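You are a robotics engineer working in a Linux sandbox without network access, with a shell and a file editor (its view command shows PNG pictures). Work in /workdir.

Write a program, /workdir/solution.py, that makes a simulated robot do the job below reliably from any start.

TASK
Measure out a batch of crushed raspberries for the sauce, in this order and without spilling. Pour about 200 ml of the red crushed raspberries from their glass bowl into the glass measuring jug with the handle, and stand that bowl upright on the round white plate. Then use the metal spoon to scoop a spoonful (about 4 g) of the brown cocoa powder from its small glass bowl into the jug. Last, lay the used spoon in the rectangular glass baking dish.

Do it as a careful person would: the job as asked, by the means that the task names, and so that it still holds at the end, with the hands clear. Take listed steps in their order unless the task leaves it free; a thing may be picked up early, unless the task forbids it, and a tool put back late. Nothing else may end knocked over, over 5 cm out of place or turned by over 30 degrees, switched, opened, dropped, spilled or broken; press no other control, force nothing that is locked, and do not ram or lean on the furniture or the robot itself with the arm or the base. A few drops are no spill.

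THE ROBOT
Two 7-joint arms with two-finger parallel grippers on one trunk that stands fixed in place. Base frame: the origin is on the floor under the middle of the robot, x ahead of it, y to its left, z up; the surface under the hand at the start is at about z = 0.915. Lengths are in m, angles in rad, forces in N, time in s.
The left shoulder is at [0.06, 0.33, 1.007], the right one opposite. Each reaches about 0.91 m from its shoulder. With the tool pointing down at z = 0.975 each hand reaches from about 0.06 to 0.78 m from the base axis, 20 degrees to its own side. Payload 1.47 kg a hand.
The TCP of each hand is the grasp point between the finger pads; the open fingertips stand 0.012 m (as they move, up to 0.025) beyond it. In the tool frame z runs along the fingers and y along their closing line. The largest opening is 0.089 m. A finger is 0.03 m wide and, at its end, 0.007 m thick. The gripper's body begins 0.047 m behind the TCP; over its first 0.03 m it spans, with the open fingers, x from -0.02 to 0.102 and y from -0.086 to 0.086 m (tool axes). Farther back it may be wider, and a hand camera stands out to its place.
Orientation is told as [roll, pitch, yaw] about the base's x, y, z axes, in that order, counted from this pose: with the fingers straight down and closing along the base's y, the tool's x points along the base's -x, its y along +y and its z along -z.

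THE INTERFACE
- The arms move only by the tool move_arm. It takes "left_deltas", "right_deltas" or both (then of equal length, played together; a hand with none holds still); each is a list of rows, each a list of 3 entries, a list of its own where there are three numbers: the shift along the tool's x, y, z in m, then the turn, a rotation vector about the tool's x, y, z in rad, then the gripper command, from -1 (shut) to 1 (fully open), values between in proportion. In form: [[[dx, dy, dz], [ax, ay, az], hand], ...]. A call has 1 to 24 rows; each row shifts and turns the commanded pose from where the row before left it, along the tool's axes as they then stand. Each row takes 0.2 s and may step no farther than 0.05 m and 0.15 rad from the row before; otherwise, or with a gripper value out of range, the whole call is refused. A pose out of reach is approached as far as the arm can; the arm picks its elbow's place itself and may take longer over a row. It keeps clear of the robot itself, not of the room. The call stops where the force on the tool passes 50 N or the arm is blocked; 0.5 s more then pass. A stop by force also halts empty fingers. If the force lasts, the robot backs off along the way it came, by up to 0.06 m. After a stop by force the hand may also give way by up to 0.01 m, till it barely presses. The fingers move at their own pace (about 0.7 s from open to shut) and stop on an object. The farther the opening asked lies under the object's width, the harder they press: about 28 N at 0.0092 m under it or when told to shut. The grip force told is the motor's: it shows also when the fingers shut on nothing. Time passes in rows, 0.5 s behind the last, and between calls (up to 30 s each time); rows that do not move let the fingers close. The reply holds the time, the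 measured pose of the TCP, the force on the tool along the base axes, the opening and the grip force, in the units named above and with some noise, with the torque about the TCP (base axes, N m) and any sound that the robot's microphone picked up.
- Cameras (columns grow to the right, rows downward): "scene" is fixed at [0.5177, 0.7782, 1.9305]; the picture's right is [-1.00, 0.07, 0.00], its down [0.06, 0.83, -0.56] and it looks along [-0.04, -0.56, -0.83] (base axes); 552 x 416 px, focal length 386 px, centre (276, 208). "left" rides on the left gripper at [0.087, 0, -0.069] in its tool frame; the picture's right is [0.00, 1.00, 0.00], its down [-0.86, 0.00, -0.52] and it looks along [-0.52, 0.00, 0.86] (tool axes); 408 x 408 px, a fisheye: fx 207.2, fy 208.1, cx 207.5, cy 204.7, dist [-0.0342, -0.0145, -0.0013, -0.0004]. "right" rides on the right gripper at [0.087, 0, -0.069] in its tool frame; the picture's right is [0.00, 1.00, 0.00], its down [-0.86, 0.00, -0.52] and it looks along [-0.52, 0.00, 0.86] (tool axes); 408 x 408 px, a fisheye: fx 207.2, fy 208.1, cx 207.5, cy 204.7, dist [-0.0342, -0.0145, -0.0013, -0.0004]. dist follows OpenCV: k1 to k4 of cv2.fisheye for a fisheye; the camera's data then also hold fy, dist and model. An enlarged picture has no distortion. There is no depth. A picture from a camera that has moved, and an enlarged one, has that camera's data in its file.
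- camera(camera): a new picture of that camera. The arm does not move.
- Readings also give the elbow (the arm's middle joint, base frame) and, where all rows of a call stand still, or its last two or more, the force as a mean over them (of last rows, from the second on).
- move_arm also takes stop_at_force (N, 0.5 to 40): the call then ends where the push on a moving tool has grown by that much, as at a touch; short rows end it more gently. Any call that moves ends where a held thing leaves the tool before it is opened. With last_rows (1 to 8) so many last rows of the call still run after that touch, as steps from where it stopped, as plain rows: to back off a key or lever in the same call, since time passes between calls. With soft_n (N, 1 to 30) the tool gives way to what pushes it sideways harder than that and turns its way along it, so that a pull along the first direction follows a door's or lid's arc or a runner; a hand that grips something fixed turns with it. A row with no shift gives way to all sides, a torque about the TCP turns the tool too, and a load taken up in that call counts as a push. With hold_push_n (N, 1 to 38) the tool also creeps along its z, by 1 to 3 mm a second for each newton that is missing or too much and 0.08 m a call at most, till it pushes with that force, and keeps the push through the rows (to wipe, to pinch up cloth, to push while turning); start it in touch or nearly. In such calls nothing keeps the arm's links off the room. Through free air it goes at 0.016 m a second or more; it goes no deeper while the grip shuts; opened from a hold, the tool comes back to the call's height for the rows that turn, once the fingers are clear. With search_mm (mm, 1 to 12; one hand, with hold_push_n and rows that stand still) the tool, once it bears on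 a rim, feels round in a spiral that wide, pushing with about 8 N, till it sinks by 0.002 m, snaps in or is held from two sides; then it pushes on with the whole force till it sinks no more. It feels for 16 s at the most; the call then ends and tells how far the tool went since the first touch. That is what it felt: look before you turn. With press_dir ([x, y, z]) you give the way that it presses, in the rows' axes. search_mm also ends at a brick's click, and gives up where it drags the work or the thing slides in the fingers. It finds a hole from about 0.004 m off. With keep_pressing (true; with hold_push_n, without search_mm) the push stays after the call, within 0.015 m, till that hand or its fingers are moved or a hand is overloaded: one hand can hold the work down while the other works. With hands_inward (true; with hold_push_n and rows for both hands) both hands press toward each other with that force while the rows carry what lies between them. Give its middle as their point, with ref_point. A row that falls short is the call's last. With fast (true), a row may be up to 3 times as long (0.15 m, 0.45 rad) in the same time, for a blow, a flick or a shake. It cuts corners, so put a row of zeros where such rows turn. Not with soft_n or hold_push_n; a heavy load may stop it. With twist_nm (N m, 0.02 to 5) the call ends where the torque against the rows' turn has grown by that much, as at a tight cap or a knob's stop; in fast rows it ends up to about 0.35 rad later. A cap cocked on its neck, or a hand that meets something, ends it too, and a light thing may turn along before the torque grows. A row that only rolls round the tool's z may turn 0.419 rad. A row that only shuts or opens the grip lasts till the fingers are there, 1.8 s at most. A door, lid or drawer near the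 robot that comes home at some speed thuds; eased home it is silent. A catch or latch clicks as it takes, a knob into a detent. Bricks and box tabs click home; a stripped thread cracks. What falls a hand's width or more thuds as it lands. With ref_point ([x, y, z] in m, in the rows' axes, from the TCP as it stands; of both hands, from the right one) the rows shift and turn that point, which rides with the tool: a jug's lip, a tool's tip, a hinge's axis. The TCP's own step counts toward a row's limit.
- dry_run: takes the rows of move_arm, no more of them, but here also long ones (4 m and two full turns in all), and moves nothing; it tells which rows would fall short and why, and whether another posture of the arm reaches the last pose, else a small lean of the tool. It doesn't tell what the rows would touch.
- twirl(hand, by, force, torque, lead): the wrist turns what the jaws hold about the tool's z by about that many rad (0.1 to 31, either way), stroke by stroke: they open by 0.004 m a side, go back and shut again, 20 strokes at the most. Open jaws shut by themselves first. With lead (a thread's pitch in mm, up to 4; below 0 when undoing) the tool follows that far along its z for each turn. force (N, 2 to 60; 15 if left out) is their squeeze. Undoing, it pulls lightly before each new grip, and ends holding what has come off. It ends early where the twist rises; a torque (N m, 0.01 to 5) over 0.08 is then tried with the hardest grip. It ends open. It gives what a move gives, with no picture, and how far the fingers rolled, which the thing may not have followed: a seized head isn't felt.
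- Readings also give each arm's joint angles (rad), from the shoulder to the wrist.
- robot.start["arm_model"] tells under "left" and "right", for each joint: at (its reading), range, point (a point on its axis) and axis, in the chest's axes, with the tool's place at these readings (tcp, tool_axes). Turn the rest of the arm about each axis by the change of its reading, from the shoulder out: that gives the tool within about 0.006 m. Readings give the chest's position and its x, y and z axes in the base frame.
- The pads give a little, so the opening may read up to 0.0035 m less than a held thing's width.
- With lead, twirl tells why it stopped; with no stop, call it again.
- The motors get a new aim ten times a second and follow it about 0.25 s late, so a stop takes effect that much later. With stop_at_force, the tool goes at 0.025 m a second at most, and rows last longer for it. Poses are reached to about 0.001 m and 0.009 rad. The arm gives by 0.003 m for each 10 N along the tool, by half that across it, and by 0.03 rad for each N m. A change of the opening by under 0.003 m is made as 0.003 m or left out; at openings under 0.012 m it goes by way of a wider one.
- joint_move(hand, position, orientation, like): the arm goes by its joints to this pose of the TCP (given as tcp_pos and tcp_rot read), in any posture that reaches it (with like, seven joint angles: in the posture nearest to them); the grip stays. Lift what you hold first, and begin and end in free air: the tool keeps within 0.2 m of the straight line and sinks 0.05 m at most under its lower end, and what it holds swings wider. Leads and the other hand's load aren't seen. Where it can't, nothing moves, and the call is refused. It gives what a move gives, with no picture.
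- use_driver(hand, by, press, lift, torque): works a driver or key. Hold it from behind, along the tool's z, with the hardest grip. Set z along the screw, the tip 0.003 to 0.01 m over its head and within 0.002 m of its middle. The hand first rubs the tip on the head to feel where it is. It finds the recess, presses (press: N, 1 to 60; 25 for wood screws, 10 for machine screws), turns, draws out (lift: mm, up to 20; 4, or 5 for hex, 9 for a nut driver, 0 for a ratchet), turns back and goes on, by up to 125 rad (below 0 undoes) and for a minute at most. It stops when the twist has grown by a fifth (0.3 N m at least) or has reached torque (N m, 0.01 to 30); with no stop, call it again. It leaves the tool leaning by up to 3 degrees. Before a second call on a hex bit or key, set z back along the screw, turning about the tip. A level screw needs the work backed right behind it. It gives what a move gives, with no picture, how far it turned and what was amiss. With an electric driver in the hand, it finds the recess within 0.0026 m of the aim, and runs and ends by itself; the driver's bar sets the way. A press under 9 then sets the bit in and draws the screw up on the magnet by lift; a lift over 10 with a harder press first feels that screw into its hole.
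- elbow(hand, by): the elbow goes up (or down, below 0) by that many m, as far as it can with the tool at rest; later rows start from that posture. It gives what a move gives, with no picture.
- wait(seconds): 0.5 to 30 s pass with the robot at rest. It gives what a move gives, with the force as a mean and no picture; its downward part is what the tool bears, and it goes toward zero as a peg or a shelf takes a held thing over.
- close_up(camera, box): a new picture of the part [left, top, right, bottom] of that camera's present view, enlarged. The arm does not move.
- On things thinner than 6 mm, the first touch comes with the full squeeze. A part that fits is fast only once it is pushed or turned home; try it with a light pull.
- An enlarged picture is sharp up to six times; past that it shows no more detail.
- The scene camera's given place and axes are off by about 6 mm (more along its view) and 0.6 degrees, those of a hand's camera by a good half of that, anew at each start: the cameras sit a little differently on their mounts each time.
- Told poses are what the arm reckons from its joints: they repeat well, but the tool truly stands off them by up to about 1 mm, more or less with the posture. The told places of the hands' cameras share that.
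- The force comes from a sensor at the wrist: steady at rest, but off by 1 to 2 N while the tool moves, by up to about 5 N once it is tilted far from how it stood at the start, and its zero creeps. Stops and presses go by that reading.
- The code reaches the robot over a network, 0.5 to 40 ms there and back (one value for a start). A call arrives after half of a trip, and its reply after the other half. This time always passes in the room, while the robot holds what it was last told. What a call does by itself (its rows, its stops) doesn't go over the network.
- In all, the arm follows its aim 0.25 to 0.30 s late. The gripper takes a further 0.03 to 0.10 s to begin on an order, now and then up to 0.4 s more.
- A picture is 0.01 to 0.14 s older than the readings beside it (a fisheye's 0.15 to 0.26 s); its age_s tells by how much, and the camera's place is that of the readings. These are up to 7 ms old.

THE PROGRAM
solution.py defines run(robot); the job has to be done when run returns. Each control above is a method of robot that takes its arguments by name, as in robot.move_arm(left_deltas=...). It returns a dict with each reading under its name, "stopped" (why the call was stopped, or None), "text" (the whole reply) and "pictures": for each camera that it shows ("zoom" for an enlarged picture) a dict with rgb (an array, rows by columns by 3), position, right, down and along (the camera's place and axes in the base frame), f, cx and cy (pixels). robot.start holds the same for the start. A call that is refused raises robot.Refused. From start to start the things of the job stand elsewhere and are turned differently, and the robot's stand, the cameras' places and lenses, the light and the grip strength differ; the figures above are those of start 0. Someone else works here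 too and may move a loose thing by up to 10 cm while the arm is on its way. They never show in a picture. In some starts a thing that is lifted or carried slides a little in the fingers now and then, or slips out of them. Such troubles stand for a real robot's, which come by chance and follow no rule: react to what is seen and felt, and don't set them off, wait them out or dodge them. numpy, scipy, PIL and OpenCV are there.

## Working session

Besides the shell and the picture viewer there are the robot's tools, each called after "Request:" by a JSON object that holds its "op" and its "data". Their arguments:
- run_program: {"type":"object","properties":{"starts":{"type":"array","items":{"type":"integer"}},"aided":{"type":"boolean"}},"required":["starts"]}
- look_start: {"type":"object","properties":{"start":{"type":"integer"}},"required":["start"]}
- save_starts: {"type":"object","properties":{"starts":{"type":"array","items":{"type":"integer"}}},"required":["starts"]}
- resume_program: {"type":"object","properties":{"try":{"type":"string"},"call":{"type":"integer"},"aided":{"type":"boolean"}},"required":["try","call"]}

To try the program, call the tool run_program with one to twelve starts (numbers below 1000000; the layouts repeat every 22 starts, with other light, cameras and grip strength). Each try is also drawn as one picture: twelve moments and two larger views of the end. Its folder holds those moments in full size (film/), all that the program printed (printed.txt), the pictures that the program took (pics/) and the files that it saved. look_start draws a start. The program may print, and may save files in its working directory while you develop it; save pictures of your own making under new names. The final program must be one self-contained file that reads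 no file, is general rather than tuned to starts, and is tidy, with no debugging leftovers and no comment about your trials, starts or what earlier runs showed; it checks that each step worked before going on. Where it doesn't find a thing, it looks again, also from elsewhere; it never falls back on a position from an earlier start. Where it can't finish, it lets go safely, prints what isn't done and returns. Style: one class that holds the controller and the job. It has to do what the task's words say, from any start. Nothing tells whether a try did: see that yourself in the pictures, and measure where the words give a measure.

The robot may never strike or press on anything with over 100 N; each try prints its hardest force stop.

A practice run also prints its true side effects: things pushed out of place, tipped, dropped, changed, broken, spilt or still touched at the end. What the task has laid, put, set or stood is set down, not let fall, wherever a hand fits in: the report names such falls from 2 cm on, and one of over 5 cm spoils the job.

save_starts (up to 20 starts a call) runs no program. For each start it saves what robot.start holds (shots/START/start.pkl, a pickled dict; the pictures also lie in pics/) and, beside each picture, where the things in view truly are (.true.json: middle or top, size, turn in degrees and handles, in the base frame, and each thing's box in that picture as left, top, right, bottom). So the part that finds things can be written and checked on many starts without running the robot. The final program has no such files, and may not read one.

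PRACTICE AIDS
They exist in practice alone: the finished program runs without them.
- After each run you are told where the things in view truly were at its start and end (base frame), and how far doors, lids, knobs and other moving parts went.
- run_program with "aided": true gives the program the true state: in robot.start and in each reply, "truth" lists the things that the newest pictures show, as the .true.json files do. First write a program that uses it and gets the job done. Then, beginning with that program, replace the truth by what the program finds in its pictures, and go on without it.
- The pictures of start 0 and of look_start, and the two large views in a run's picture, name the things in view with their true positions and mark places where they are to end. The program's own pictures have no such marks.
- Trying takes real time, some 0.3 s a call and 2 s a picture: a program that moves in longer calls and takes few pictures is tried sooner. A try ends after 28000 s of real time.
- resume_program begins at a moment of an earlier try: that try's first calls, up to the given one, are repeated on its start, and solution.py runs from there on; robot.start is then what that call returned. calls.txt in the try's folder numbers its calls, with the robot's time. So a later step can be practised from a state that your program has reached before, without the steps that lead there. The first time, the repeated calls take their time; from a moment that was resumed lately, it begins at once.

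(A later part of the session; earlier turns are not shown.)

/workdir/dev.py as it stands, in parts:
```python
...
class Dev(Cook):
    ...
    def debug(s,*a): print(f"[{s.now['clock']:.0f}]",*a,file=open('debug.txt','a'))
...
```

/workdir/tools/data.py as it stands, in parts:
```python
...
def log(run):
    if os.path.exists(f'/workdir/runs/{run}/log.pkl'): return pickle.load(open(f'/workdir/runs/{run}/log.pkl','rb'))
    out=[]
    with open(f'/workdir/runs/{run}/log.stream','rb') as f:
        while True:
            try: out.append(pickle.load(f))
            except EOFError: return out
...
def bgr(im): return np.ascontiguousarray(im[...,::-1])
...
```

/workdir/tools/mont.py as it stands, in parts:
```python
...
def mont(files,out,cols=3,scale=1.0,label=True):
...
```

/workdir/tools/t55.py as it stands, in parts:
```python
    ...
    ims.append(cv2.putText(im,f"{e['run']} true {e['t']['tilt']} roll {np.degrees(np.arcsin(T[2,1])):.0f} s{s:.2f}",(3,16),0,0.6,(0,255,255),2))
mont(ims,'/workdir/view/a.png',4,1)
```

Request:
{"op": "run_program", "data": {"starts": [331,333,336,337,339,341,342,343,344,345,346,347], "aided": true}}

```text
start 331: the program ran to its end; ended at 258 s after 190 calls; force stops 0; side effects: none; picture: runs/037_start331/film.png
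truly, at the start (base frame, m): empty glass bowl middle [0.507, 0.059, 0.955], turned 4.0 degrees; glass measuring jug middle [0.468, -0.173, 0.972], turned -1.0 degrees; side plate middle [0.883, 0.161, 0.925], turned -174.0 degrees; spoon middle [0.644, -0.429, 0.924], turned 126.0 degrees; small bowl of cocoa middle [0.675, -0.16, 0.94], turned -51.0 degrees; glass baking dish middle [0.543, 0.387, 0.941], turned -73.0 degrees
truly, at the end (base frame, m): empty glass bowl middle [0.865, 0.164, 0.961], turned 49.0 degrees; glass measuring jug middle [0.468, -0.173, 0.972], turned -1.0 degrees; side plate middle [0.883, 0.161, 0.925], turned -174.0 degrees; spoon middle [0.547, 0.36, 0.929], turned 77.0 degrees; small bowl of cocoa middle [0.676, -0.161, 0.94], turned -54.0 degrees; glass baking dish middle [0.543, 0.387, 0.941], turned -73.0 degrees
truly, parts that move: baking drawer slides from 0 (shut) to 390 (open) mm: 0 at the start, 0 to 0 on the way, 0 at the end; bowl drawer slides from 0 (shut) to 390 (open) mm: 0 at the start, 0 to 0 on the way, 0 at the end; work lamp button slides from 0 (shut) to 2 (open) mm: -0 at the start, -0 to -0 on the way, -0 at the end
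Done: the jug holds about 204 ml of raspberries and 4.6 g of cocoa.

start 333: the program ran to its end; ended at 311 s after 234 calls; force stops 0; side effects: none; picture: runs/037_start333/film.png
truly, at the start (base frame, m): empty glass bowl middle [0.45, 0.15, 0.955], turned 90.0 degrees; glass measuring jug middle [0.43, -0.077, 0.972], turned 90.0 degrees; side plate middle [0.754, 0.044, 0.925], turned -91.0 degrees; spoon middle [0.389, -0.3, 0.924], turned 19.0 degrees; small bowl of cocoa middle [0.582, -0.139, 0.94], turned -165.0 degrees; glass baking dish middle [0.608, 0.399, 0.941], turned -174.0 degrees
truly, at the end (base frame, m): empty glass bowl middle [0.758, 0.048, 0.961], turned 134.0 degrees; glass measuring jug middle [0.43, -0.077, 0.972], turned 90.0 degrees; side plate middle [0.754, 0.044, 0.925], turned -91.0 degrees; spoon middle [0.605, 0.398, 0.929], turned 20.0 degrees; small bowl of cocoa middle [0.58, -0.143, 0.94], turned -169.0 degrees; glass baking dish middle [0.608, 0.399, 0.941], turned -174.0 degrees
truly, parts that move: work lamp button slides from 0 (shut) to 2 (open) mm: -0 at the start, -0 to -0 on the way, -0 at the end
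Done: the jug holds about 203 ml of raspberries and 4.5 g of cocoa.

start 336: the program ran to its end; ended at 351 s after 260 calls; force stops 0; side effects: none; picture: runs/037_start336/film.png
truly, at the start (base frame, m): empty glass bowl middle [0.55, 0.05, 0.955], turned 90.0 degrees; glass measuring jug middle [0.53, -0.177, 0.972], turned 90.0 degrees; side plate middle [0.885, -0.006, 0.925], turned -6.0 degrees; spoon middle [0.531, -0.486, 0.924], turned 176.0 degrees; small bowl of cocoa middle [0.701, -0.149, 0.94], turned -2.0 degrees; glass baking dish middle [0.64, 0.285, 0.941], turned -179.0 degrees
truly, at the end (base frame, m): empty glass bowl middle [0.87, -0.012, 0.961], turned 52.0 degrees; glass measuring jug middle [0.53, -0.177, 0.972], turned 90.0 degrees; side plate middle [0.885, -0.006, 0.925], turned -6.0 degrees; spoon middle [0.641, 0.286, 0.929], turned 30.0 degrees; small bowl of cocoa middle [0.702, -0.149, 0.94], turned -3.0 degrees; glass baking dish middle [0.64, 0.285, 0.941], turned -179.0 degrees
truly, parts that move: baking drawer slides from 0 (shut) to 390 (open) mm: 0 at the start, 0 to 0 on the way, 0 at the end; bowl drawer slides from 0 (shut) to 390 (open) mm: 0 at the start, 0 to 0 on the way, 0 at the end; work lamp button slides from 0 (shut) to 2 (open) mm: -0 at the start, -0 to -0 on the way, -0 at the end
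Done: the jug holds about 202 ml of raspberries and 3.8 g of cocoa.

start 337: the program ran to its end; ended at 362 s after 252 calls; force stops 0; side effects: none; picture: runs/037_start337/film.png
truly, at the start (base frame, m): empty glass bowl middle [0.418, 0.068, 0.955], turned -175.0 degrees; glass measuring jug middle [0.523, -0.235, 0.972], turned -18.0 degrees; side plate middle [0.875, 0.025, 0.925], turned -174.0 degrees; spoon middle [0.459, -0.475, 0.924], turned 141.0 degrees; small bowl of cocoa middle [0.672, -0.068, 0.94], turned 180.0 degrees; glass baking dish middle [0.55, 0.3, 0.941], turned -180.0 degrees
truly, at the end (base frame, m): empty glass bowl middle [0.87, 0.025, 0.961], turned 156.0 degrees; glass measuring jug middle [0.523, -0.235, 0.972], turned -18.0 degrees; side plate middle [0.875, 0.025, 0.925], turned -174.0 degrees; spoon middle [0.549, 0.299, 0.929], turned 14.0 degrees; small bowl of cocoa middle [0.672, -0.068, 0.94], turned 180.0 degrees; glass baking dish middle [0.55, 0.3, 0.941], turned -180.0 degrees
truly, parts that move: bowl drawer slides from 0 (shut) to 390 (open) mm: 0 at the start, 0 to 0 on the way, 0 at the end; baking drawer slides from 0 (shut) to 390 (open) mm: 0 at the start, 0 to 0 on the way, 0 at the end; work lamp button slides from 0 (shut) to 2 (open) mm: -0 at the start, -0 to -0 on the way, -0 at the end
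Done: the jug holds about 197 ml of raspberries and 4.6 g of cocoa.

start 339: the program crashed; ended at 428 s after 489 calls; force stops 0; side effects: spare bowl is still touched; picture: runs/037_start339/film.png
truly, at the start (base frame, m): empty glass bowl middle [0.55, 0.05, 0.955], turned 90.0 degrees; glass measuring jug middle [0.509, -0.163, 0.972], turned -15.0 degrees; side plate middle [0.841, 0.04, 0.925], turned 71.0 degrees; spoon middle [0.576, -0.549, 0.924], turned 26.0 degrees; small bowl of cocoa middle [0.7, -0.18, 0.94], turned 180.0 degrees; glass baking dish middle [0.6, 0.3, 0.941], turned 180.0 degrees
truly, at the end (base frame, m): empty glass bowl middle [0.464, -0.21, 1.094], turned 51.0 degrees; glass measuring jug middle [0.509, -0.163, 0.972], turned -15.0 degrees; side plate middle [0.841, 0.04, 0.925], turned 71.0 degrees; spoon middle [0.576, -0.549, 0.924], turned 26.0 degrees; small bowl of cocoa middle [0.7, -0.18, 0.94], turned 180.0 degrees; glass baking dish middle [0.6, 0.3, 0.941], turned 180.0 degrees; bowl drawer middle [0.594, -0.305, 0.778], slid to 0.0 (shut 0.0, open 0.39)
truly, parts that move: baking drawer slides from 0 (shut) to 390 (open) mm: 0 at the start, 0 to 0 on the way, 0 at the end; bowl drawer slides from 0 (shut) to 390 (open) mm: 0 at the start, 0 to 0 on the way, 0 at the end
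Traceback (most recent call last):
  File "solution.py", line 3, in run
    def run(robot): go(robot,lambda d:d.work())
                    ~~^^^^^^^^^^^^^^^^^^^^^^^^^
  File "/workdir/dev.py", line 133, in go
    try: job(d)
         ~~~^^^
  File "solution.py", line 3, in <lambda>
    def run(robot): go(robot,lambda d:d.work())
                                      ~~~~~~^^
  File "/workdir/job.py", line 1492, in work
    trouble = self.persist(step)
  File "/workdir/dev.py", line 86, in persist
    if step.__name__=='pour' and s.fills: s.debug('  poured',round(s.fill()-s.kept),'fill',round(s.fill()),'kept',round(s.kept))
                                                             ~~~~~^^^^^^^^^^^^^^^^^
OverflowError: cannot convert float infinity to integer

start 341: the program ran to its end; ended at 297 s after 242 calls; force stops 0; side effects: none; picture: runs/037_start341/film.png
truly, at the start (base frame, m): empty glass bowl middle [0.582, 0.059, 0.955], turned -106.0 degrees; glass measuring jug middle [0.53, -0.177, 0.972], turned 90.0 degrees; side plate middle [0.905, -0.021, 0.925], turned 143.0 degrees; spoon middle [0.591, -0.357, 0.924], turned 173.0 degrees; small bowl of cocoa middle [0.689, -0.204, 0.94], turned -73.0 degrees; glass baking dish middle [0.588, 0.409, 0.941], turned 97.0 degrees
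truly, at the end (base frame, m): empty glass bowl middle [0.898, -0.025, 0.961], turned -106.0 degrees; glass measuring jug middle [0.53, -0.177, 0.972], turned 90.0 degrees; side plate middle [0.905, -0.021, 0.925], turned 142.0 degrees; spoon middle [0.602, -0.306, 0.924], turned 106.0 degrees; small bowl of cocoa middle [0.689, -0.204, 0.94], turned -73.0 degrees; glass baking dish middle [0.588, 0.409, 0.941], turned 97.0 degrees
truly, parts that move: baking drawer slides from 0 (shut) to 390 (open) mm: 0 at the start, 0 to 0 on the way, 0 at the end; bowl drawer slides from 0 (shut) to 390 (open) mm: 0 at the start, 0 to 0 on the way, 0 at the end; work lamp button slides from 0 (shut) to 2 (open) mm: -0 at the start, -0 to -0 on the way, -0 at the end
Stopped: the spoon is out of reach. Not done: adding the cocoa, laying the spoon in the dish.

start 342: the program ran to its end; ended at 227 s after 169 calls; force stops 0; side effects: none; picture: runs/037_start342/film.png
truly, at the start (base frame, m): empty glass bowl middle [0.452, 0.086, 0.955], turned 138.0 degrees; glass measuring jug middle [0.417, -0.159, 0.972], turned 6.0 degrees; side plate middle [0.755, 0.05, 0.925], turned -109.0 degrees; spoon middle [0.552, -0.463, 0.924], turned 75.0 degrees; small bowl of cocoa middle [0.605, -0.216, 0.94], turned 95.0 degrees; glass baking dish middle [0.55, 0.402, 0.941], turned 0.0 degrees
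truly, at the end (base frame, m): empty glass bowl middle [0.762, 0.052, 0.961], turned 141.0 degrees; glass measuring jug middle [0.417, -0.159, 0.972], turned 6.0 degrees; side plate middle [0.755, 0.05, 0.925], turned -109.0 degrees; spoon middle [0.497, 0.401, 0.929], turned 44.0 degrees; small bowl of cocoa middle [0.603, -0.222, 0.94], turned 90.0 degrees; glass baking dish middle [0.55, 0.402, 0.941], turned 0.0 degrees
truly, parts that move: baking drawer slides from 0 (shut) to 390 (open) mm: 0 at the start, 0 to 0 on the way, 0 at the end; bowl drawer slides from 0 (shut) to 390 (open) mm: 0 at the start, 0 to 0 on the way, 0 at the end; work lamp button slides from 0 (shut) to 2 (open) mm: -0 at the start, -0 to -0 on the way, -0 at the end
Done: the jug holds about 194 ml of raspberries and 3.1 g of cocoa.

start 343: the program ran to its end; ended at 361 s after 250 calls; force stops 0; side effects: none; picture: runs/037_start343/film.png
truly, at the start (base frame, m): empty glass bowl middle [0.542, 0.082, 0.955], turned 162.0 degrees; glass measuring jug middle [0.487, -0.135, 0.972], turned -179.0 degrees; side plate middle [0.77, 0.09, 0.925], turned 90.0 degrees; spoon middle [0.519, -0.318, 0.924], turned -173.0 degrees; small bowl of cocoa middle [0.68, -0.161, 0.94], turned 30.0 degrees; glass baking dish middle [0.594, 0.373, 0.941], turned -165.0 degrees
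truly, at the end (base frame, m): empty glass bowl middle [0.772, 0.087, 0.961], turned -152.0 degrees; glass measuring jug middle [0.487, -0.135, 0.972], turned -179.0 degrees; side plate middle [0.77, 0.09, 0.925], turned 90.0 degrees; spoon middle [0.599, 0.35, 0.929], turned 0.0 degrees; small bowl of cocoa middle [0.68, -0.161, 0.94], turned 31.0 degrees; glass baking dish middle [0.594, 0.373, 0.941], turned -165.0 degrees
truly, parts that move: bowl drawer slides from 0 (shut) to 390 (open) mm: 0 at the start, 0 to 0 on the way, 0 at the end; baking drawer slides from 0 (shut) to 390 (open) mm: 0 at the start, 0 to 0 on the way, 0 at the end; work lamp button slides from 0 (shut) to 2 (open) mm: -0 at the start, -0 to -0 on the way, -0 at the end
Done: the jug holds about 199 ml of raspberries and 5.0 g of cocoa.

start 344: the program ran to its end; ended at 250 s after 198 calls; force stops 0; side effects: none; picture: runs/037_start344/film.png
truly, at the start (base frame, m): empty glass bowl middle [0.55, 0.1, 0.955], turned 90.0 degrees; glass measuring jug middle [0.53, -0.127, 0.972], turned 90.0 degrees; side plate middle [0.873, 0.065, 0.925], turned 106.0 degrees; spoon middle [0.466, -0.412, 0.924], turned 85.0 degrees; small bowl of cocoa middle [0.671, -0.116, 0.94], turned 87.0 degrees; glass baking dish middle [0.603, 0.37, 0.941], turned -7.0 degrees
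truly, at the end (base frame, m): empty glass bowl middle [0.857, 0.054, 0.961], turned 129.0 degrees; glass measuring jug middle [0.468, -0.098, 0.972], turned 89.0 degrees; side plate middle [0.873, 0.065, 0.925], turned 106.0 degrees; spoon middle [0.549, 0.372, 0.929], turned 39.0 degrees; small bowl of cocoa middle [0.671, -0.118, 0.94], turned 85.0 degrees; glass baking dish middle [0.603, 0.37, 0.941], turned -7.0 degrees
truly, parts that move: bowl drawer slides from 0 (shut) to 390 (open) mm: 0 at the start, 0 to 0 on the way, 0 at the end; work lamp button slides from 0 (shut) to 2 (open) mm: -0 at the start, -0 to -0 on the way, -0 at the end
Done: the jug holds about 199 ml of raspberries and 4.4 g of cocoa.

start 345: the program ran to its end; ended at 261 s after 189 calls; force stops 0; side effects: none; picture: runs/037_start345/film.png
truly, at the start (base frame, m): empty glass bowl middle [0.45, 0.15, 0.955], turned 90.0 degrees; glass measuring jug middle [0.43, -0.077, 0.972], turned 90.0 degrees; side plate middle [0.798, 0.103, 0.925], turned 3.0 degrees; spoon middle [0.48, -0.379, 0.924], turned 108.0 degrees; small bowl of cocoa middle [0.587, -0.072, 0.94], turned -148.0 degrees; glass baking dish middle [0.636, 0.408, 0.941], turned -4.0 degrees
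truly, at the end (base frame, m): empty glass bowl middle [0.799, 0.101, 0.961], turned 151.0 degrees; glass measuring jug middle [0.43, -0.077, 0.972], turned 90.0 degrees; side plate middle [0.798, 0.103, 0.925], turned 3.0 degrees; spoon middle [0.634, 0.402, 0.929], turned -19.0 degrees; small bowl of cocoa middle [0.588, -0.071, 0.94], turned -145.0 degrees; glass baking dish middle [0.636, 0.408, 0.941], turned -4.0 degrees
truly, parts that move: work lamp button slides from 0 (shut) to 2 (open) mm: -0 at the start, -0 to -0 on the way, -0 at the end
Done: the jug holds about 197 ml of raspberries and 4.7 g of cocoa.

start 346: the program ran to its end; ended at 793 s after 625 calls; force stops 0; side effects: none; picture: runs/037_start346/film.png
truly, at the start (base frame, m): empty glass bowl middle [0.689, 0.143, 0.955], turned -171.0 degrees; glass measuring jug middle [0.48, -0.204, 0.972], turned 95.0 degrees; side plate middle [0.914, 0.146, 0.925], turned 1.0 degrees; spoon middle [0.544, -0.44, 0.924], turned -88.0 degrees; small bowl of cocoa middle [0.505, 0.016, 0.94], turned 153.0 degrees; glass baking dish middle [0.586, 0.447, 0.941], turned -4.0 degrees
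truly, at the end (base frame, m): empty glass bowl middle [0.689, 0.143, 0.955], turned -171.0 degrees; glass measuring jug middle [0.48, -0.204, 0.972], turned 95.0 degrees; side plate middle [0.914, 0.146, 0.925], turned 1.0 degrees; spoon middle [0.544, -0.44, 0.924], turned -88.0 degrees; small bowl of cocoa middle [0.505, 0.016, 0.94], turned 153.0 degrees; glass baking dish middle [0.586, 0.447, 0.941], turned -4.0 degrees
Stopped: not found: spoon. Not done: finding the things, pouring the raspberries, standing the bowl on the plate, adding the cocoa, laying the spoon in the dish.

start 347: the program ran to its end; ended at 241 s after 186 calls; force stops 0; side effects: none; picture: runs/037_start347/film.png
truly, at the start (base frame, m): empty glass bowl middle [0.554, 0.027, 0.955], turned 85.0 degrees; glass measuring jug middle [0.48, -0.227, 0.972], turned 90.0 degrees; side plate middle [0.858, -0.052, 0.925], turned 76.0 degrees; spoon middle [0.464, -0.396, 0.924], turned -161.0 degrees; small bowl of cocoa middle [0.65, -0.23, 0.94], turned -180.0 degrees; glass baking dish middle [0.643, 0.298, 0.941], turned -173.0 degrees
truly, at the end (base frame, m): empty glass bowl middle [0.836, -0.06, 0.962], turned 0.0 degrees; glass measuring jug middle [0.48, -0.227, 0.972], turned 90.0 degrees; side plate middle [0.858, -0.052, 0.925], turned 76.0 degrees; spoon middle [0.641, 0.297, 0.929], turned 38.0 degrees; small bowl of cocoa middle [0.65, -0.23, 0.94], turned -180.0 degrees; glass baking dish middle [0.643, 0.298, 0.941], turned -173.0 degrees
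truly, parts that move: bowl drawer slides from 0 (shut) to 390 (open) mm: 0 at the start, 0 to 0 on the way, 0 at the end; work lamp button slides from 0 (shut) to 2 (open) mm: -0 at the start, -0 to -0 on the way, -0 at the end; baking drawer slides from 0 (shut) to 390 (open) mm: 0 at the start, 0 to 0 on the way, 0 at the end
Done: the jug holds about 204 ml of raspberries and 3.7 g of cocoa.
```

```bash
cd /workdir; echo == 339; sed -n '/STEP pour/,$p' runs/037_start339/debug.txt | cut -c1-170 | head -50; echo == 341; sed -n '/STEP add_cocoa/,$p' runs/037_start341/debug.txt | cut -c1-170 | head -40; echo == 346; head -40 runs/037_start346/debug.txt | cut -c1-150
```

```text
== 339
[45] STEP pour wall 176
[45] takers [(1.8, 'left', [-0.29, 0.0, -0.96], 2), (1.8, 'left', [-0.29, 0.0, -0.96], 2), (6.0, 'right', [-0.29, 0.0, -0.96], 1), (6.1, 'right', [-0.29, 0.0, -0.96], 1)]
[45] pick bowl left tool z [-0.29  0.   -0.96] x [0. 1. 0.] yaw -165.0
[62]   travel left True [-0.94 -0.06  0.9   0.01  0.12 -0.02 -0.09]
[62]   confirm bowl True bowl:[5, 1, 0]
[62]   contents bowl [350.] kept inf
[64]   confirm bowl True bowl:[4, 0, 0]
[73]   picked bowl 0.0075 27.7 err=[ 1.9 -0.7  0.5] tilt est 0.0 true 0
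[73] bring jug
[73]   in hand bowl err=[3.4 1.9 1.2] tilt est 1.4 true 0 turned [ 0. -1. -0.] slid [2. 2. 1.] w 0.0075
[81]   confirm jug False jug:[2, 2, 0]y-1
[81]   examine jug 0.12 0.72 jug:[1, 1, 0]y134 shift 1.0
[81]   examine jug 0.02 0.63 jug:[1, 2, 0]y137 shift 1.0
[81] TROUBLE RuntimeError('the jug is out of sight')
[81] RECOVER RuntimeError('the jug is out of sight')
[106]   examine jug 0.025 0.36 jug:[205, 114, 0]y-75 shift 19.0
[106]   examine jug 0.025 0.22 jug:[423, -302, 0]y-120 shift 10.0
[116]   examine jug 0.025 0.75 jug:[206, 138, 0]y177 shift 6.0
[116]   examine jug 0.025 0.4 jug:[431, -310, 0]y-127 shift 2.0
[116]   examine jug 0.025 0.52 jug:[576, 205, 0]y96 shift 8.0
[116]   examine jug 0.025 0.52 jug:[1, 1, 0]y-3 shift 5.0
[130]   examine jug 0.025 0.35 jug:[205, 114, 0]y-75 shift 19.0
[130]   examine jug 0.025 0.67 jug:[1, 1, 0]y136 shift 5.0
[130]   examine jug 0.025 0.34 jug:[573, 208, 0]y-119 shift 2.0
[130]   examine jug 0.025 0.21 jug:[423, -301, 0]y-120 shift 11.0
[141]   examine jug 0.025 0.53 jug:[2, -1, 0]y133 shift 7.0
[141]   examine jug 0.025 0.02 jug:[188, 156, 0]y123 shift 33.0
[141]   examine jug 0.025 0.29 jug:[573, 200, 0]y114 shift 10.0
[141]   examine jug 0.025 0.27 jug:[415, -300, 0]y-128 shift 16.0
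[153] RECOVER RuntimeError('the jug is out of sight')
[176]   examine jug 0.025 0.35 jug:[201, 110, 0]y-75 shift 25.0
[176]   examine jug 0.025 0.21 jug:[423, -302, 0]y-120 shift 12.0
[176]   examine jug 0.025 0.35 jug:[573, 199, 0]y114 shift 11.0
[187]   examine jug 0.025 0.75 jug:[204, 139, 0]y-149 shift 5.0
[187]   examine jug 0.025 0.52 jug:[575, 207, 0]y96 shift 3.0
[187]   examine jug 0.025 0.38 jug:[430, -310, 0]y-127 shift 3.0
[187]   examine jug 0.025 0.51 jug:[1, 2, 0]y-3 shift 4.0
[202]   examine jug 0.025 0.37 jug:[203, 113, 0]y-75 shift 19.0
[202]   examine jug 0.025 0.66 jug:[1, 2, 0]y136 shift 4.0
[202]   examine jug 0.025 0.37 jug:[575, 208, 0]y103 shift 1.0
[202]   examine jug 0.025 0.21 jug:[423, -303, 0]y-122 shift 9.0
[213]   examine jug 0.025 0.54 jug:[2, -1, 0]y133 shift 7.0
[213]   examine jug 0.025 0.28 jug:[574, 200, 0]y114 shift 10.0
[213]   examine jug 0.025 0.03 jug:[185, 156, 0]y124 shift 33.0
[213]   examine jug 0.025 0.28 jug:[416, -303, 0]y-43 shift 15.0
[225] RECOVER RuntimeError('the jug is out of sight')
[245]   examine jug 0.025 0.38 jug:[203, 114, 0]y-76 shift 19.0
[245]   examine jug 0.025 0.22 jug:[423, -302, 0]y-120 shift 13.0
[245]   examine jug 0.025 0.36 jug:[573, 199, 0]y114 shift 9.0
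[255]   examine jug 0.025 0.73 jug:[206, 138, 0]y-179 shift 6.0
== 341
[188] STEP add_cocoa wall 2282
[188] takers [(6.7, 'right', [0.64, 0.0, -0.77], 2)] 0.5s
[188] pick spoon right tool z [-0.34  0.   -0.94] x [-0.94  0.    0.34] yaw 176.0
[194]   confirm spoon True spoon:[-1, 3, 0]y1
[195]   confirm spoon True spoon:[1, 3, 0]y1
[199]    STOP move_arm stopped in row 7 (right hand): the force on the tool changed by as much as was asked; the commanded pose now lies on the row's lin
[203]   picked spoon 0.01 28.5 err=[ 1.1  1.8 -0. ] tilt est 0.0 true 2
[203] takers [(6.7, 'right', [0.64, 0.0, -0.77], 2)] 0.6s
[203]   spots 40 [[0.661, 0.062, 0.915, 0.097], [0.625, 0.068, 0.915, 0.086], [0.691, 0.083, 0.915, 0.078], [0.67, 0.026, 0.915, 0.076]]
[203] bring None
[203]   in hand spoon err=[1.1 1.8 1. ] tilt est 0.0 true 2 turned [0. 0. 0.] slid [0. 0. 0.] w 0.01
[212]   travel right True [-0.6   0.07  0.71 -0.01 -0.21  0.07  0.14]
[212]   in hand spoon err=[ 1.3 -1.6 -0. ] tilt est 0.0 true 2 turned [0. 0. 0.] slid [0. 0. 0.] w 0.01
[212]   way 95
[212] put spoon [ 0.6223 -0.3546  0.924 ] 105.0
[216]    STOP move_arm stopped in row 9 (right hand): the force on the tool changed by as much as was asked; the commanded pose now lies on the row's lin
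[220]   confirm spoon True spoon:[1, 3, 0]y0
[228]   put done spoon:[1, 3, 0]y0
[228] takers [(6.7, 'right', [0.64, 0.0, -0.77], 2)] 0.5s
[228] pick spoon right tool z [ 0.64  0.   -0.77] x [0.77 0.   0.64] yaw 106.0
[234]   confirm spoon True spoon:[-2, 2, 0]y-0
[235]   confirm spoon False spoon:[17, -46, 0]y-0
[235]   examine spoon 0.12 0.71 spoon:[-2, 1, 0]y0 shift 51.0
[235]   examine spoon 0.02 0.84 spoon:[-2, 1, 0]y0 shift 0.0
[235] TROUBLE RuntimeError('the spoon is out of sight')
[235] RECOVER RuntimeError('the spoon is out of sight')
[284]   examine spoon 0.025 1.12 spoon:[2, 4, 0]y-1 shift 6.0
[284] takers [(6.7, 'right', [0.64, 0.0, -0.77], 2)] 0.6s
[284] TROUBLE RuntimeError('the spoon is out of reach')
[284] RECOVER RuntimeError('the spoon is out of reach')
[290] takers [(6.7, 'right', [0.64, 0.0, -0.77], 2)] 0.5s
[290] TROUBLE RuntimeError('the spoon is out of reach')
[290] RECOVER RuntimeError('the spoon is out of reach')
[292] takers [(6.7, 'right', [0.64, 0.0, -0.77], 2)] 0.5s
[292] TROUBLE RuntimeError('the spoon is out of reach')
[292] RECOVER RuntimeError('the spoon is out of reach')
[294] takers [(6.7, 'right', [0.64, 0.0, -0.77], 2)] 0.5s
[294] TROUBLE RuntimeError('the spoon is out of reach')
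[294] RECOVER RuntimeError('the spoon is out of reach')
[296] takers [(6.7, 'right', [0.64, 0.0, -0.77], 2)] 0.6s
== 346
[0] STEP survey wall 0
[37]   examine bowl 0.025 3.33 bowl:[0, 0, 0] shift 7.0
[37]   examine cocoa 0.025 3.29 cocoa:[0, 1, 0] shift 6.0
[37]   examine plate 0.025 3.05 plate:[1, 0, 0] shift 1.0
[37]   examine jug 0.025 2.49 jug:[0, 1, 0]y-1 shift 2.0
[37]   examine lamp 0.025 1.74 lamp:[7, -8, 0]y8 shift 4.0
[37]   examine dish 0.025 1.62 dish:[2, -2, 0]y-0 shift 5.0
[37]   examine spoon 0.025 0.39 spoon:[0, 1, 0]y1 shift 4.0
[37]   examine spoon 0.025 0.38 spoon:[49, -109, 0]y-133 shift 10.0
[58]   examine spoon 0.025 0.73 spoon:[-3, 7, 0]y0 shift 8.0
[83]   examine spoon 0.025 0.45 spoon:[0, 5, 0]y-1 shift 5.0
[101]   examine spoon 0.025 0.74 spoon:[-4, 4, 0]y-2 shift 6.0
[126] TROUBLE RuntimeError('not found: spoon')
[126] RECOVER RuntimeError('not found: spoon')
[168]   examine bowl 0.025 3.34 bowl:[0, 0, 0] shift 3.0
[168]   examine cocoa 0.025 3.27 cocoa:[1, 1, 0] shift 6.0
[168]   examine plate 0.025 2.88 plate:[1, -1, 0] shift 3.0
[168]   examine jug 0.025 2.47 jug:[0, 1, 0]y-1 shift 2.0
[168]   examine lamp 0.025 1.78 lamp:[7, -9, 0]y8 shift 1.0
[168]   examine dish 0.025 1.76 dish:[1, 2, 0]y-0 shift 10.0
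[168]   examine spoon 0.025 0.44 spoon:[-1, 3, 0]y0 shift 3.0
[168]   examine spoon 0.025 0.15 spoon:[41, -103, 0]y-135 shift 40.0
[188]   examine spoon 0.025 0.69 spoon:[-3, 7, 0]y0 shift 8.0
[188]   examine spoon 0.025 0.4 spoon:[47, -105, 0]y-132 shift 8.0
[202]   travel left True [ 0.7   0.03 -0.08 -0.06 -0.37  0.43  0.32]
[216]   examine spoon 0.025 0.46 spoon:[-1, 5, 0]y-2 shift 5.0
[216]   examine spoon 0.025 0.11 spoon:[58, -78, 0]y-95 shift 13.0
[225]   travel left True [ 1.02  0.03 -0.11 -0.09 -0.5   0.66  0.44]
[234]   examine spoon 0.025 0.73 spoon:[-3, 4, 0]y-2 shift 6.0
[234]   examine spoon 0.025 0.24 spoon:[-34, 800, 0]y-93 shift 13.0
[265] TROUBLE RuntimeError('not found: spoon')
[265] RECOVER RuntimeError('not found: spoon')
[306]   examine bowl 0.025 3.27 bowl:[0, 0, 0] shift 6.0
[306]   examine cocoa 0.025 3.25 cocoa:[1, 1, 0] shift 6.0
[306]   examine plate 0.025 2.97 plate:[1, -1, 0] shift 1.0
[306]   examine jug 0.025 2.43 jug:[0, 1, 0]y-1 shift 2.0
[306]   examine lamp 0.025 1.8 lamp:[7, -8, 0]y8 shift 1.0
[306]   examine dish 0.025 1.76 dish:[1, 1, 0]y0 shift 9.0
[306]   examine spoon 0.025 0.46 spoon:[-1, 2, 0]y0 shift 2.0
[306]   examine spoon 0.025 0.14 spoon:[41, -103, 0]y-136 shift 41.0
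```

```bash
cd /workdir; for n in 331 333 336 337 341 342 343 344 345 347; do echo == $n $(grep -E "TROUBLE" runs/037_start$n/debug.txt | cut -d' ' -f3-); echo "  " $(grep -E "contents" runs/037_start$n/debug.txt | cut -d']' -f2- | sed 's/contents//'); echo "  " $(grep -E "spoonful" runs/037_start$n/debug.txt | awk '{print $3"@"$5}'); echo "  " $(grep -E " pick " runs/037_start$n/debug.txt | awk '{print $3"-"$4}') $(grep END runs/037_start$n/debug.txt) $(sort -k4 -n -r runs/037_start$n/wall.txt | head -1); done
```

```text
== 331
   bowl [327.] kept inf jug [163. 157.] kept 163.0 jug [213. 203.] kept 123.0
   5.48@0.0 5.25@-0.0024 4.6@-0.0044 4.57@-0.0044 0.0@-0.0044
   bowl-left spoon-right spoon-right [258] END wall 2696 cpu 23 move_arm Ljug 103.8 303.2
== 333
   bowl [350.] kept inf jug [152. 131.] kept 206.0 jug [214. 211.] kept 150.0
   5.81@0.0 8.83@-0.0029 5.35@-0.008 6.23@-0.008 4.49@-0.008 4.46@-0.008 0.0@-0.008
   bowl-left spoon-right spoon-right spoon-left [311] END wall 2942 cpu 28 move_arm Ljug 95.5 291.8
== 336 RuntimeError('the bowl could not be brought to the plate')
   bowl [338.] kept inf jug [] kept 180.0 jug [] kept 136.0
   7.44@0.0 3.95@-0.0055 3.84@-0.0055 0.0@-0.0055
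   bowl-right bowl-right bowl-right spoon-right spoon-right [351] END wall 3145 cpu 34 move_arm Ljug 123.3 270.1
== 337 RuntimeError('the bowl has slid in the fingers')
   bowl [342.] kept inf jug [] kept 189.0 jug [] kept 145.0
   8.66@0.0 5.68@-0.0075 4.62@-0.008 4.56@-0.008 0.0@-0.008
   bowl-right bowl-left bowl-left spoon-right spoon-right [362] END wall 3220 cpu 30 move_arm Ljug 101.7 305.6
== 341 RuntimeError('the spoon is out of sight') RuntimeError('the spoon is out of reach') RuntimeError('the spoon is out of reach') RuntimeError('the spoon is out of reach') RuntimeError('the spoon is out of reach') RuntimeError('the spoon is out of reach')
   bowl [312.] kept inf jug [170.] kept 153.0 jug [221.] kept 118.0
  
   bowl-right bowl-right spoon-right spoon-right [296] END wall 2845 cpu 34 move_arm ex_jug 88.1 289.1
== 342
   bowl [343.] kept inf jug [137.] kept 199.0 jug [185.] kept 144.0
   6.36@0.0 5.15@-0.0038 3.08@-0.0056 3.11@-0.0056 0.0@-0.0056
   bowl-right spoon-right [227] END wall 2492 cpu 22 move_arm Ljug 101.0 264.0
== 343 RuntimeError('the spoon has slid in the fingers')
   bowl [352.] kept inf jug [138. 129.] kept 199.0 jug [190. 211.] kept 145.0
   7.27@0.0 6.92@-0.0052 5.34@-0.008 6.31@-0.008 4.58@-0.008 4.97@-0.008 0.0@-0.008
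   bowl-left spoon-right spoon-right spoon-left [361] END wall 3152 cpu 28 move_arm Ljug 106.2 306.6
== 344
   bowl [337.] kept inf jug [153. 152.] kept 173.0 jug [205. 204.] kept 136.0
   3.1@0.0 4.45@0.0014 4.45@0.0014 0.0@0.0014
   bowl-right bowl-left spoon-right [250] END wall 2767 cpu 25 move_arm Ljug 109.2 257.1
== 345
   bowl [353.] kept inf jug [135.] kept 198.0 jug [193.] kept 150.0
   9.53@0.0 5.2@-0.008 4.05@-0.008 4.69@-0.008 0.0@-0.008
   bowl-left spoon-right spoon-left [261] END wall 3016 cpu 24 move_arm Ljug 96.6 289.9
== 347
   bowl [332.] kept inf jug [165.] kept 186.0 jug [211.] kept 135.0
   3.65@0.0 3.71@0.0 0.0@0.0
   bowl-right spoon-right spoon-right [241] END wall 2649 cpu 24 move_arm Ljug 105.5 244.1
```

```bash
cd /workdir; cat > tools/t62.py <<'E'
from t37 import *
import re
ims=[]
for n in sys.argv[2:]:
    run=f'{sys.argv[1]}_start{n}'; L=log(run); vals=re.findall(r'spoonful ([\d.]+) depth ([-\d.]+)',open(f'/workdir/runs/{run}/debug.txt').read())
    B=[e for e in L if e['tag']=='brown']
    for e,v in zip(B,vals):
        if float(v[0])>0: ims.append(cv2.putText(cv2.resize(bgr(e['pic']['rgb']),(280,280)),f"{n} {v[0]} @{float(v[1])*1000:.1f}",(3,16),0,0.6,(0,255,255),2))
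mont(ims,'/workdir/view/a.png',7,1)
E
cd tools; python t62.py 037 331 333 336 337 342 343 344 345 347
```

```text
(no output)
```

View /workdir/view/a.png

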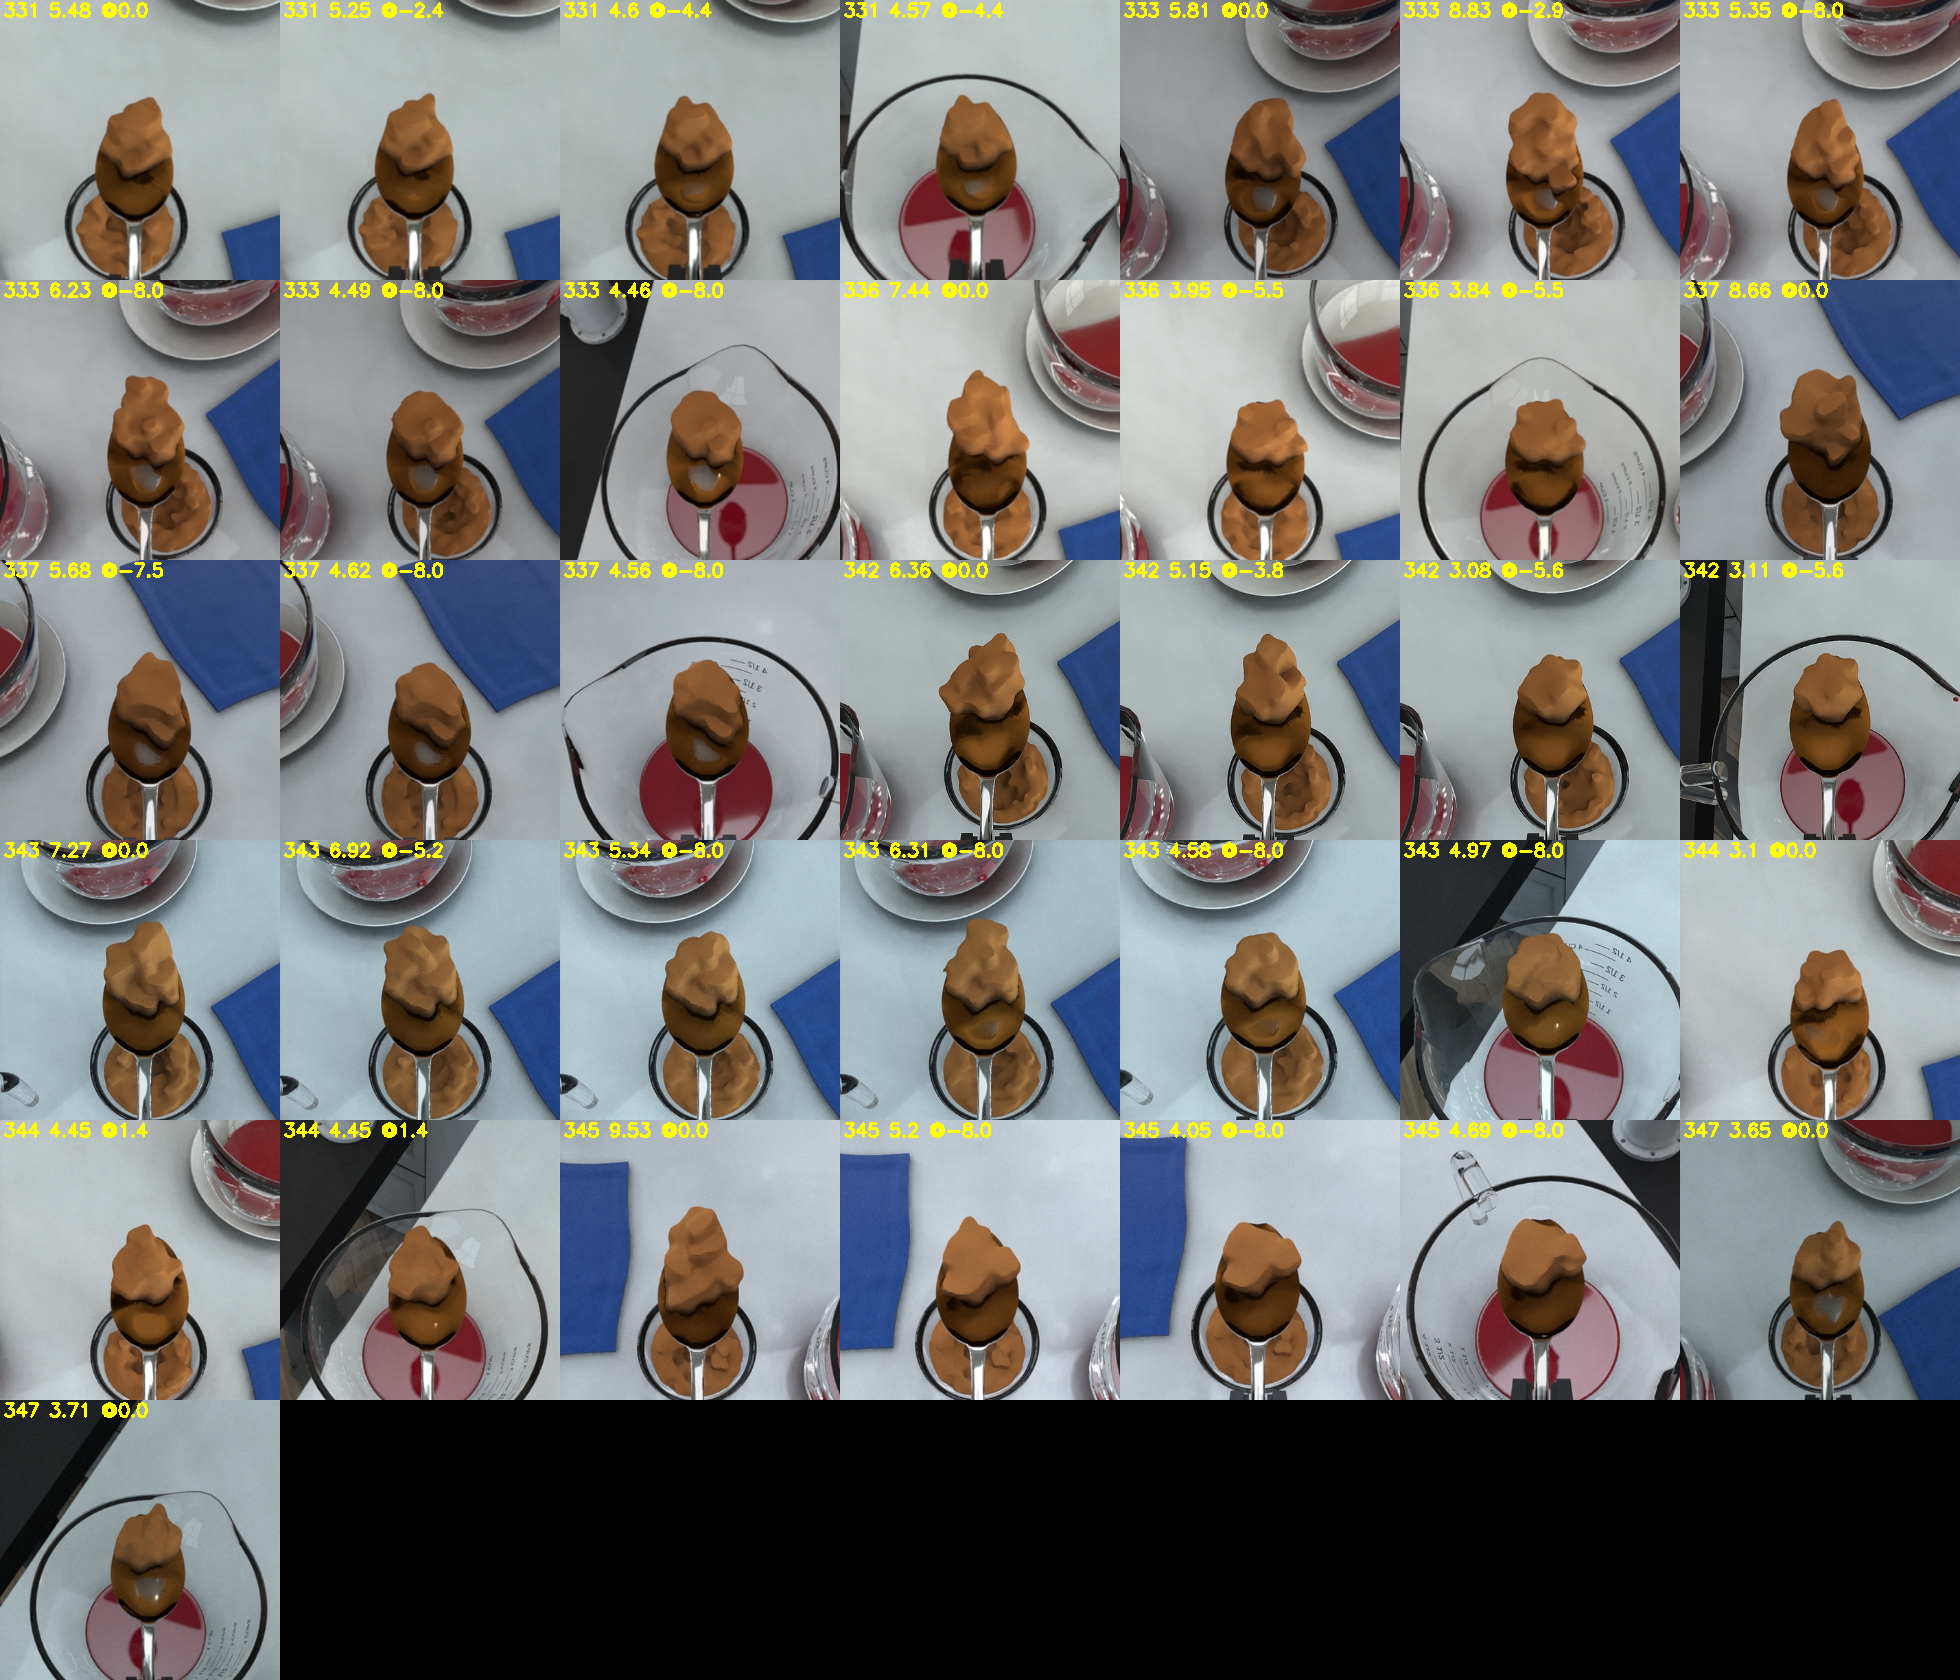

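```bash
cd /workdir/tools; cat > t63.py <<'E'
from t37 import *
ims=[]
L=log('037_start346')
for i,e in enumerate(L):
    if e['tag']=='ex_spoon' and e['kind']=='zoom' and e['state']['clock']<110 and len(ims)<10: ims.append(cv2.putText(cv2.resize(bgr(e['pic']['rgb']),(380,380)),f"{i} {e['cam']} {e['state']['clock']}",(3,16),0,0.6,(0,255,255),2))
while len(ims)%5: ims.append(ims[0]*0)
L=log('037_start339')
for i,e in enumerate(L):
    if 80<e['state']['clock']<82: ims.append(cv2.putText(cv2.resize(bgr(e['pic']['rgb']),(380,380)),f"{i} {e['cam']} {e['tag']}",(3,16),0,0.6,(0,255,255),2))
mont(ims[:20],'/workdir/view/a.png',5,1)
E
python t63.py
```

```text
(no output)
```

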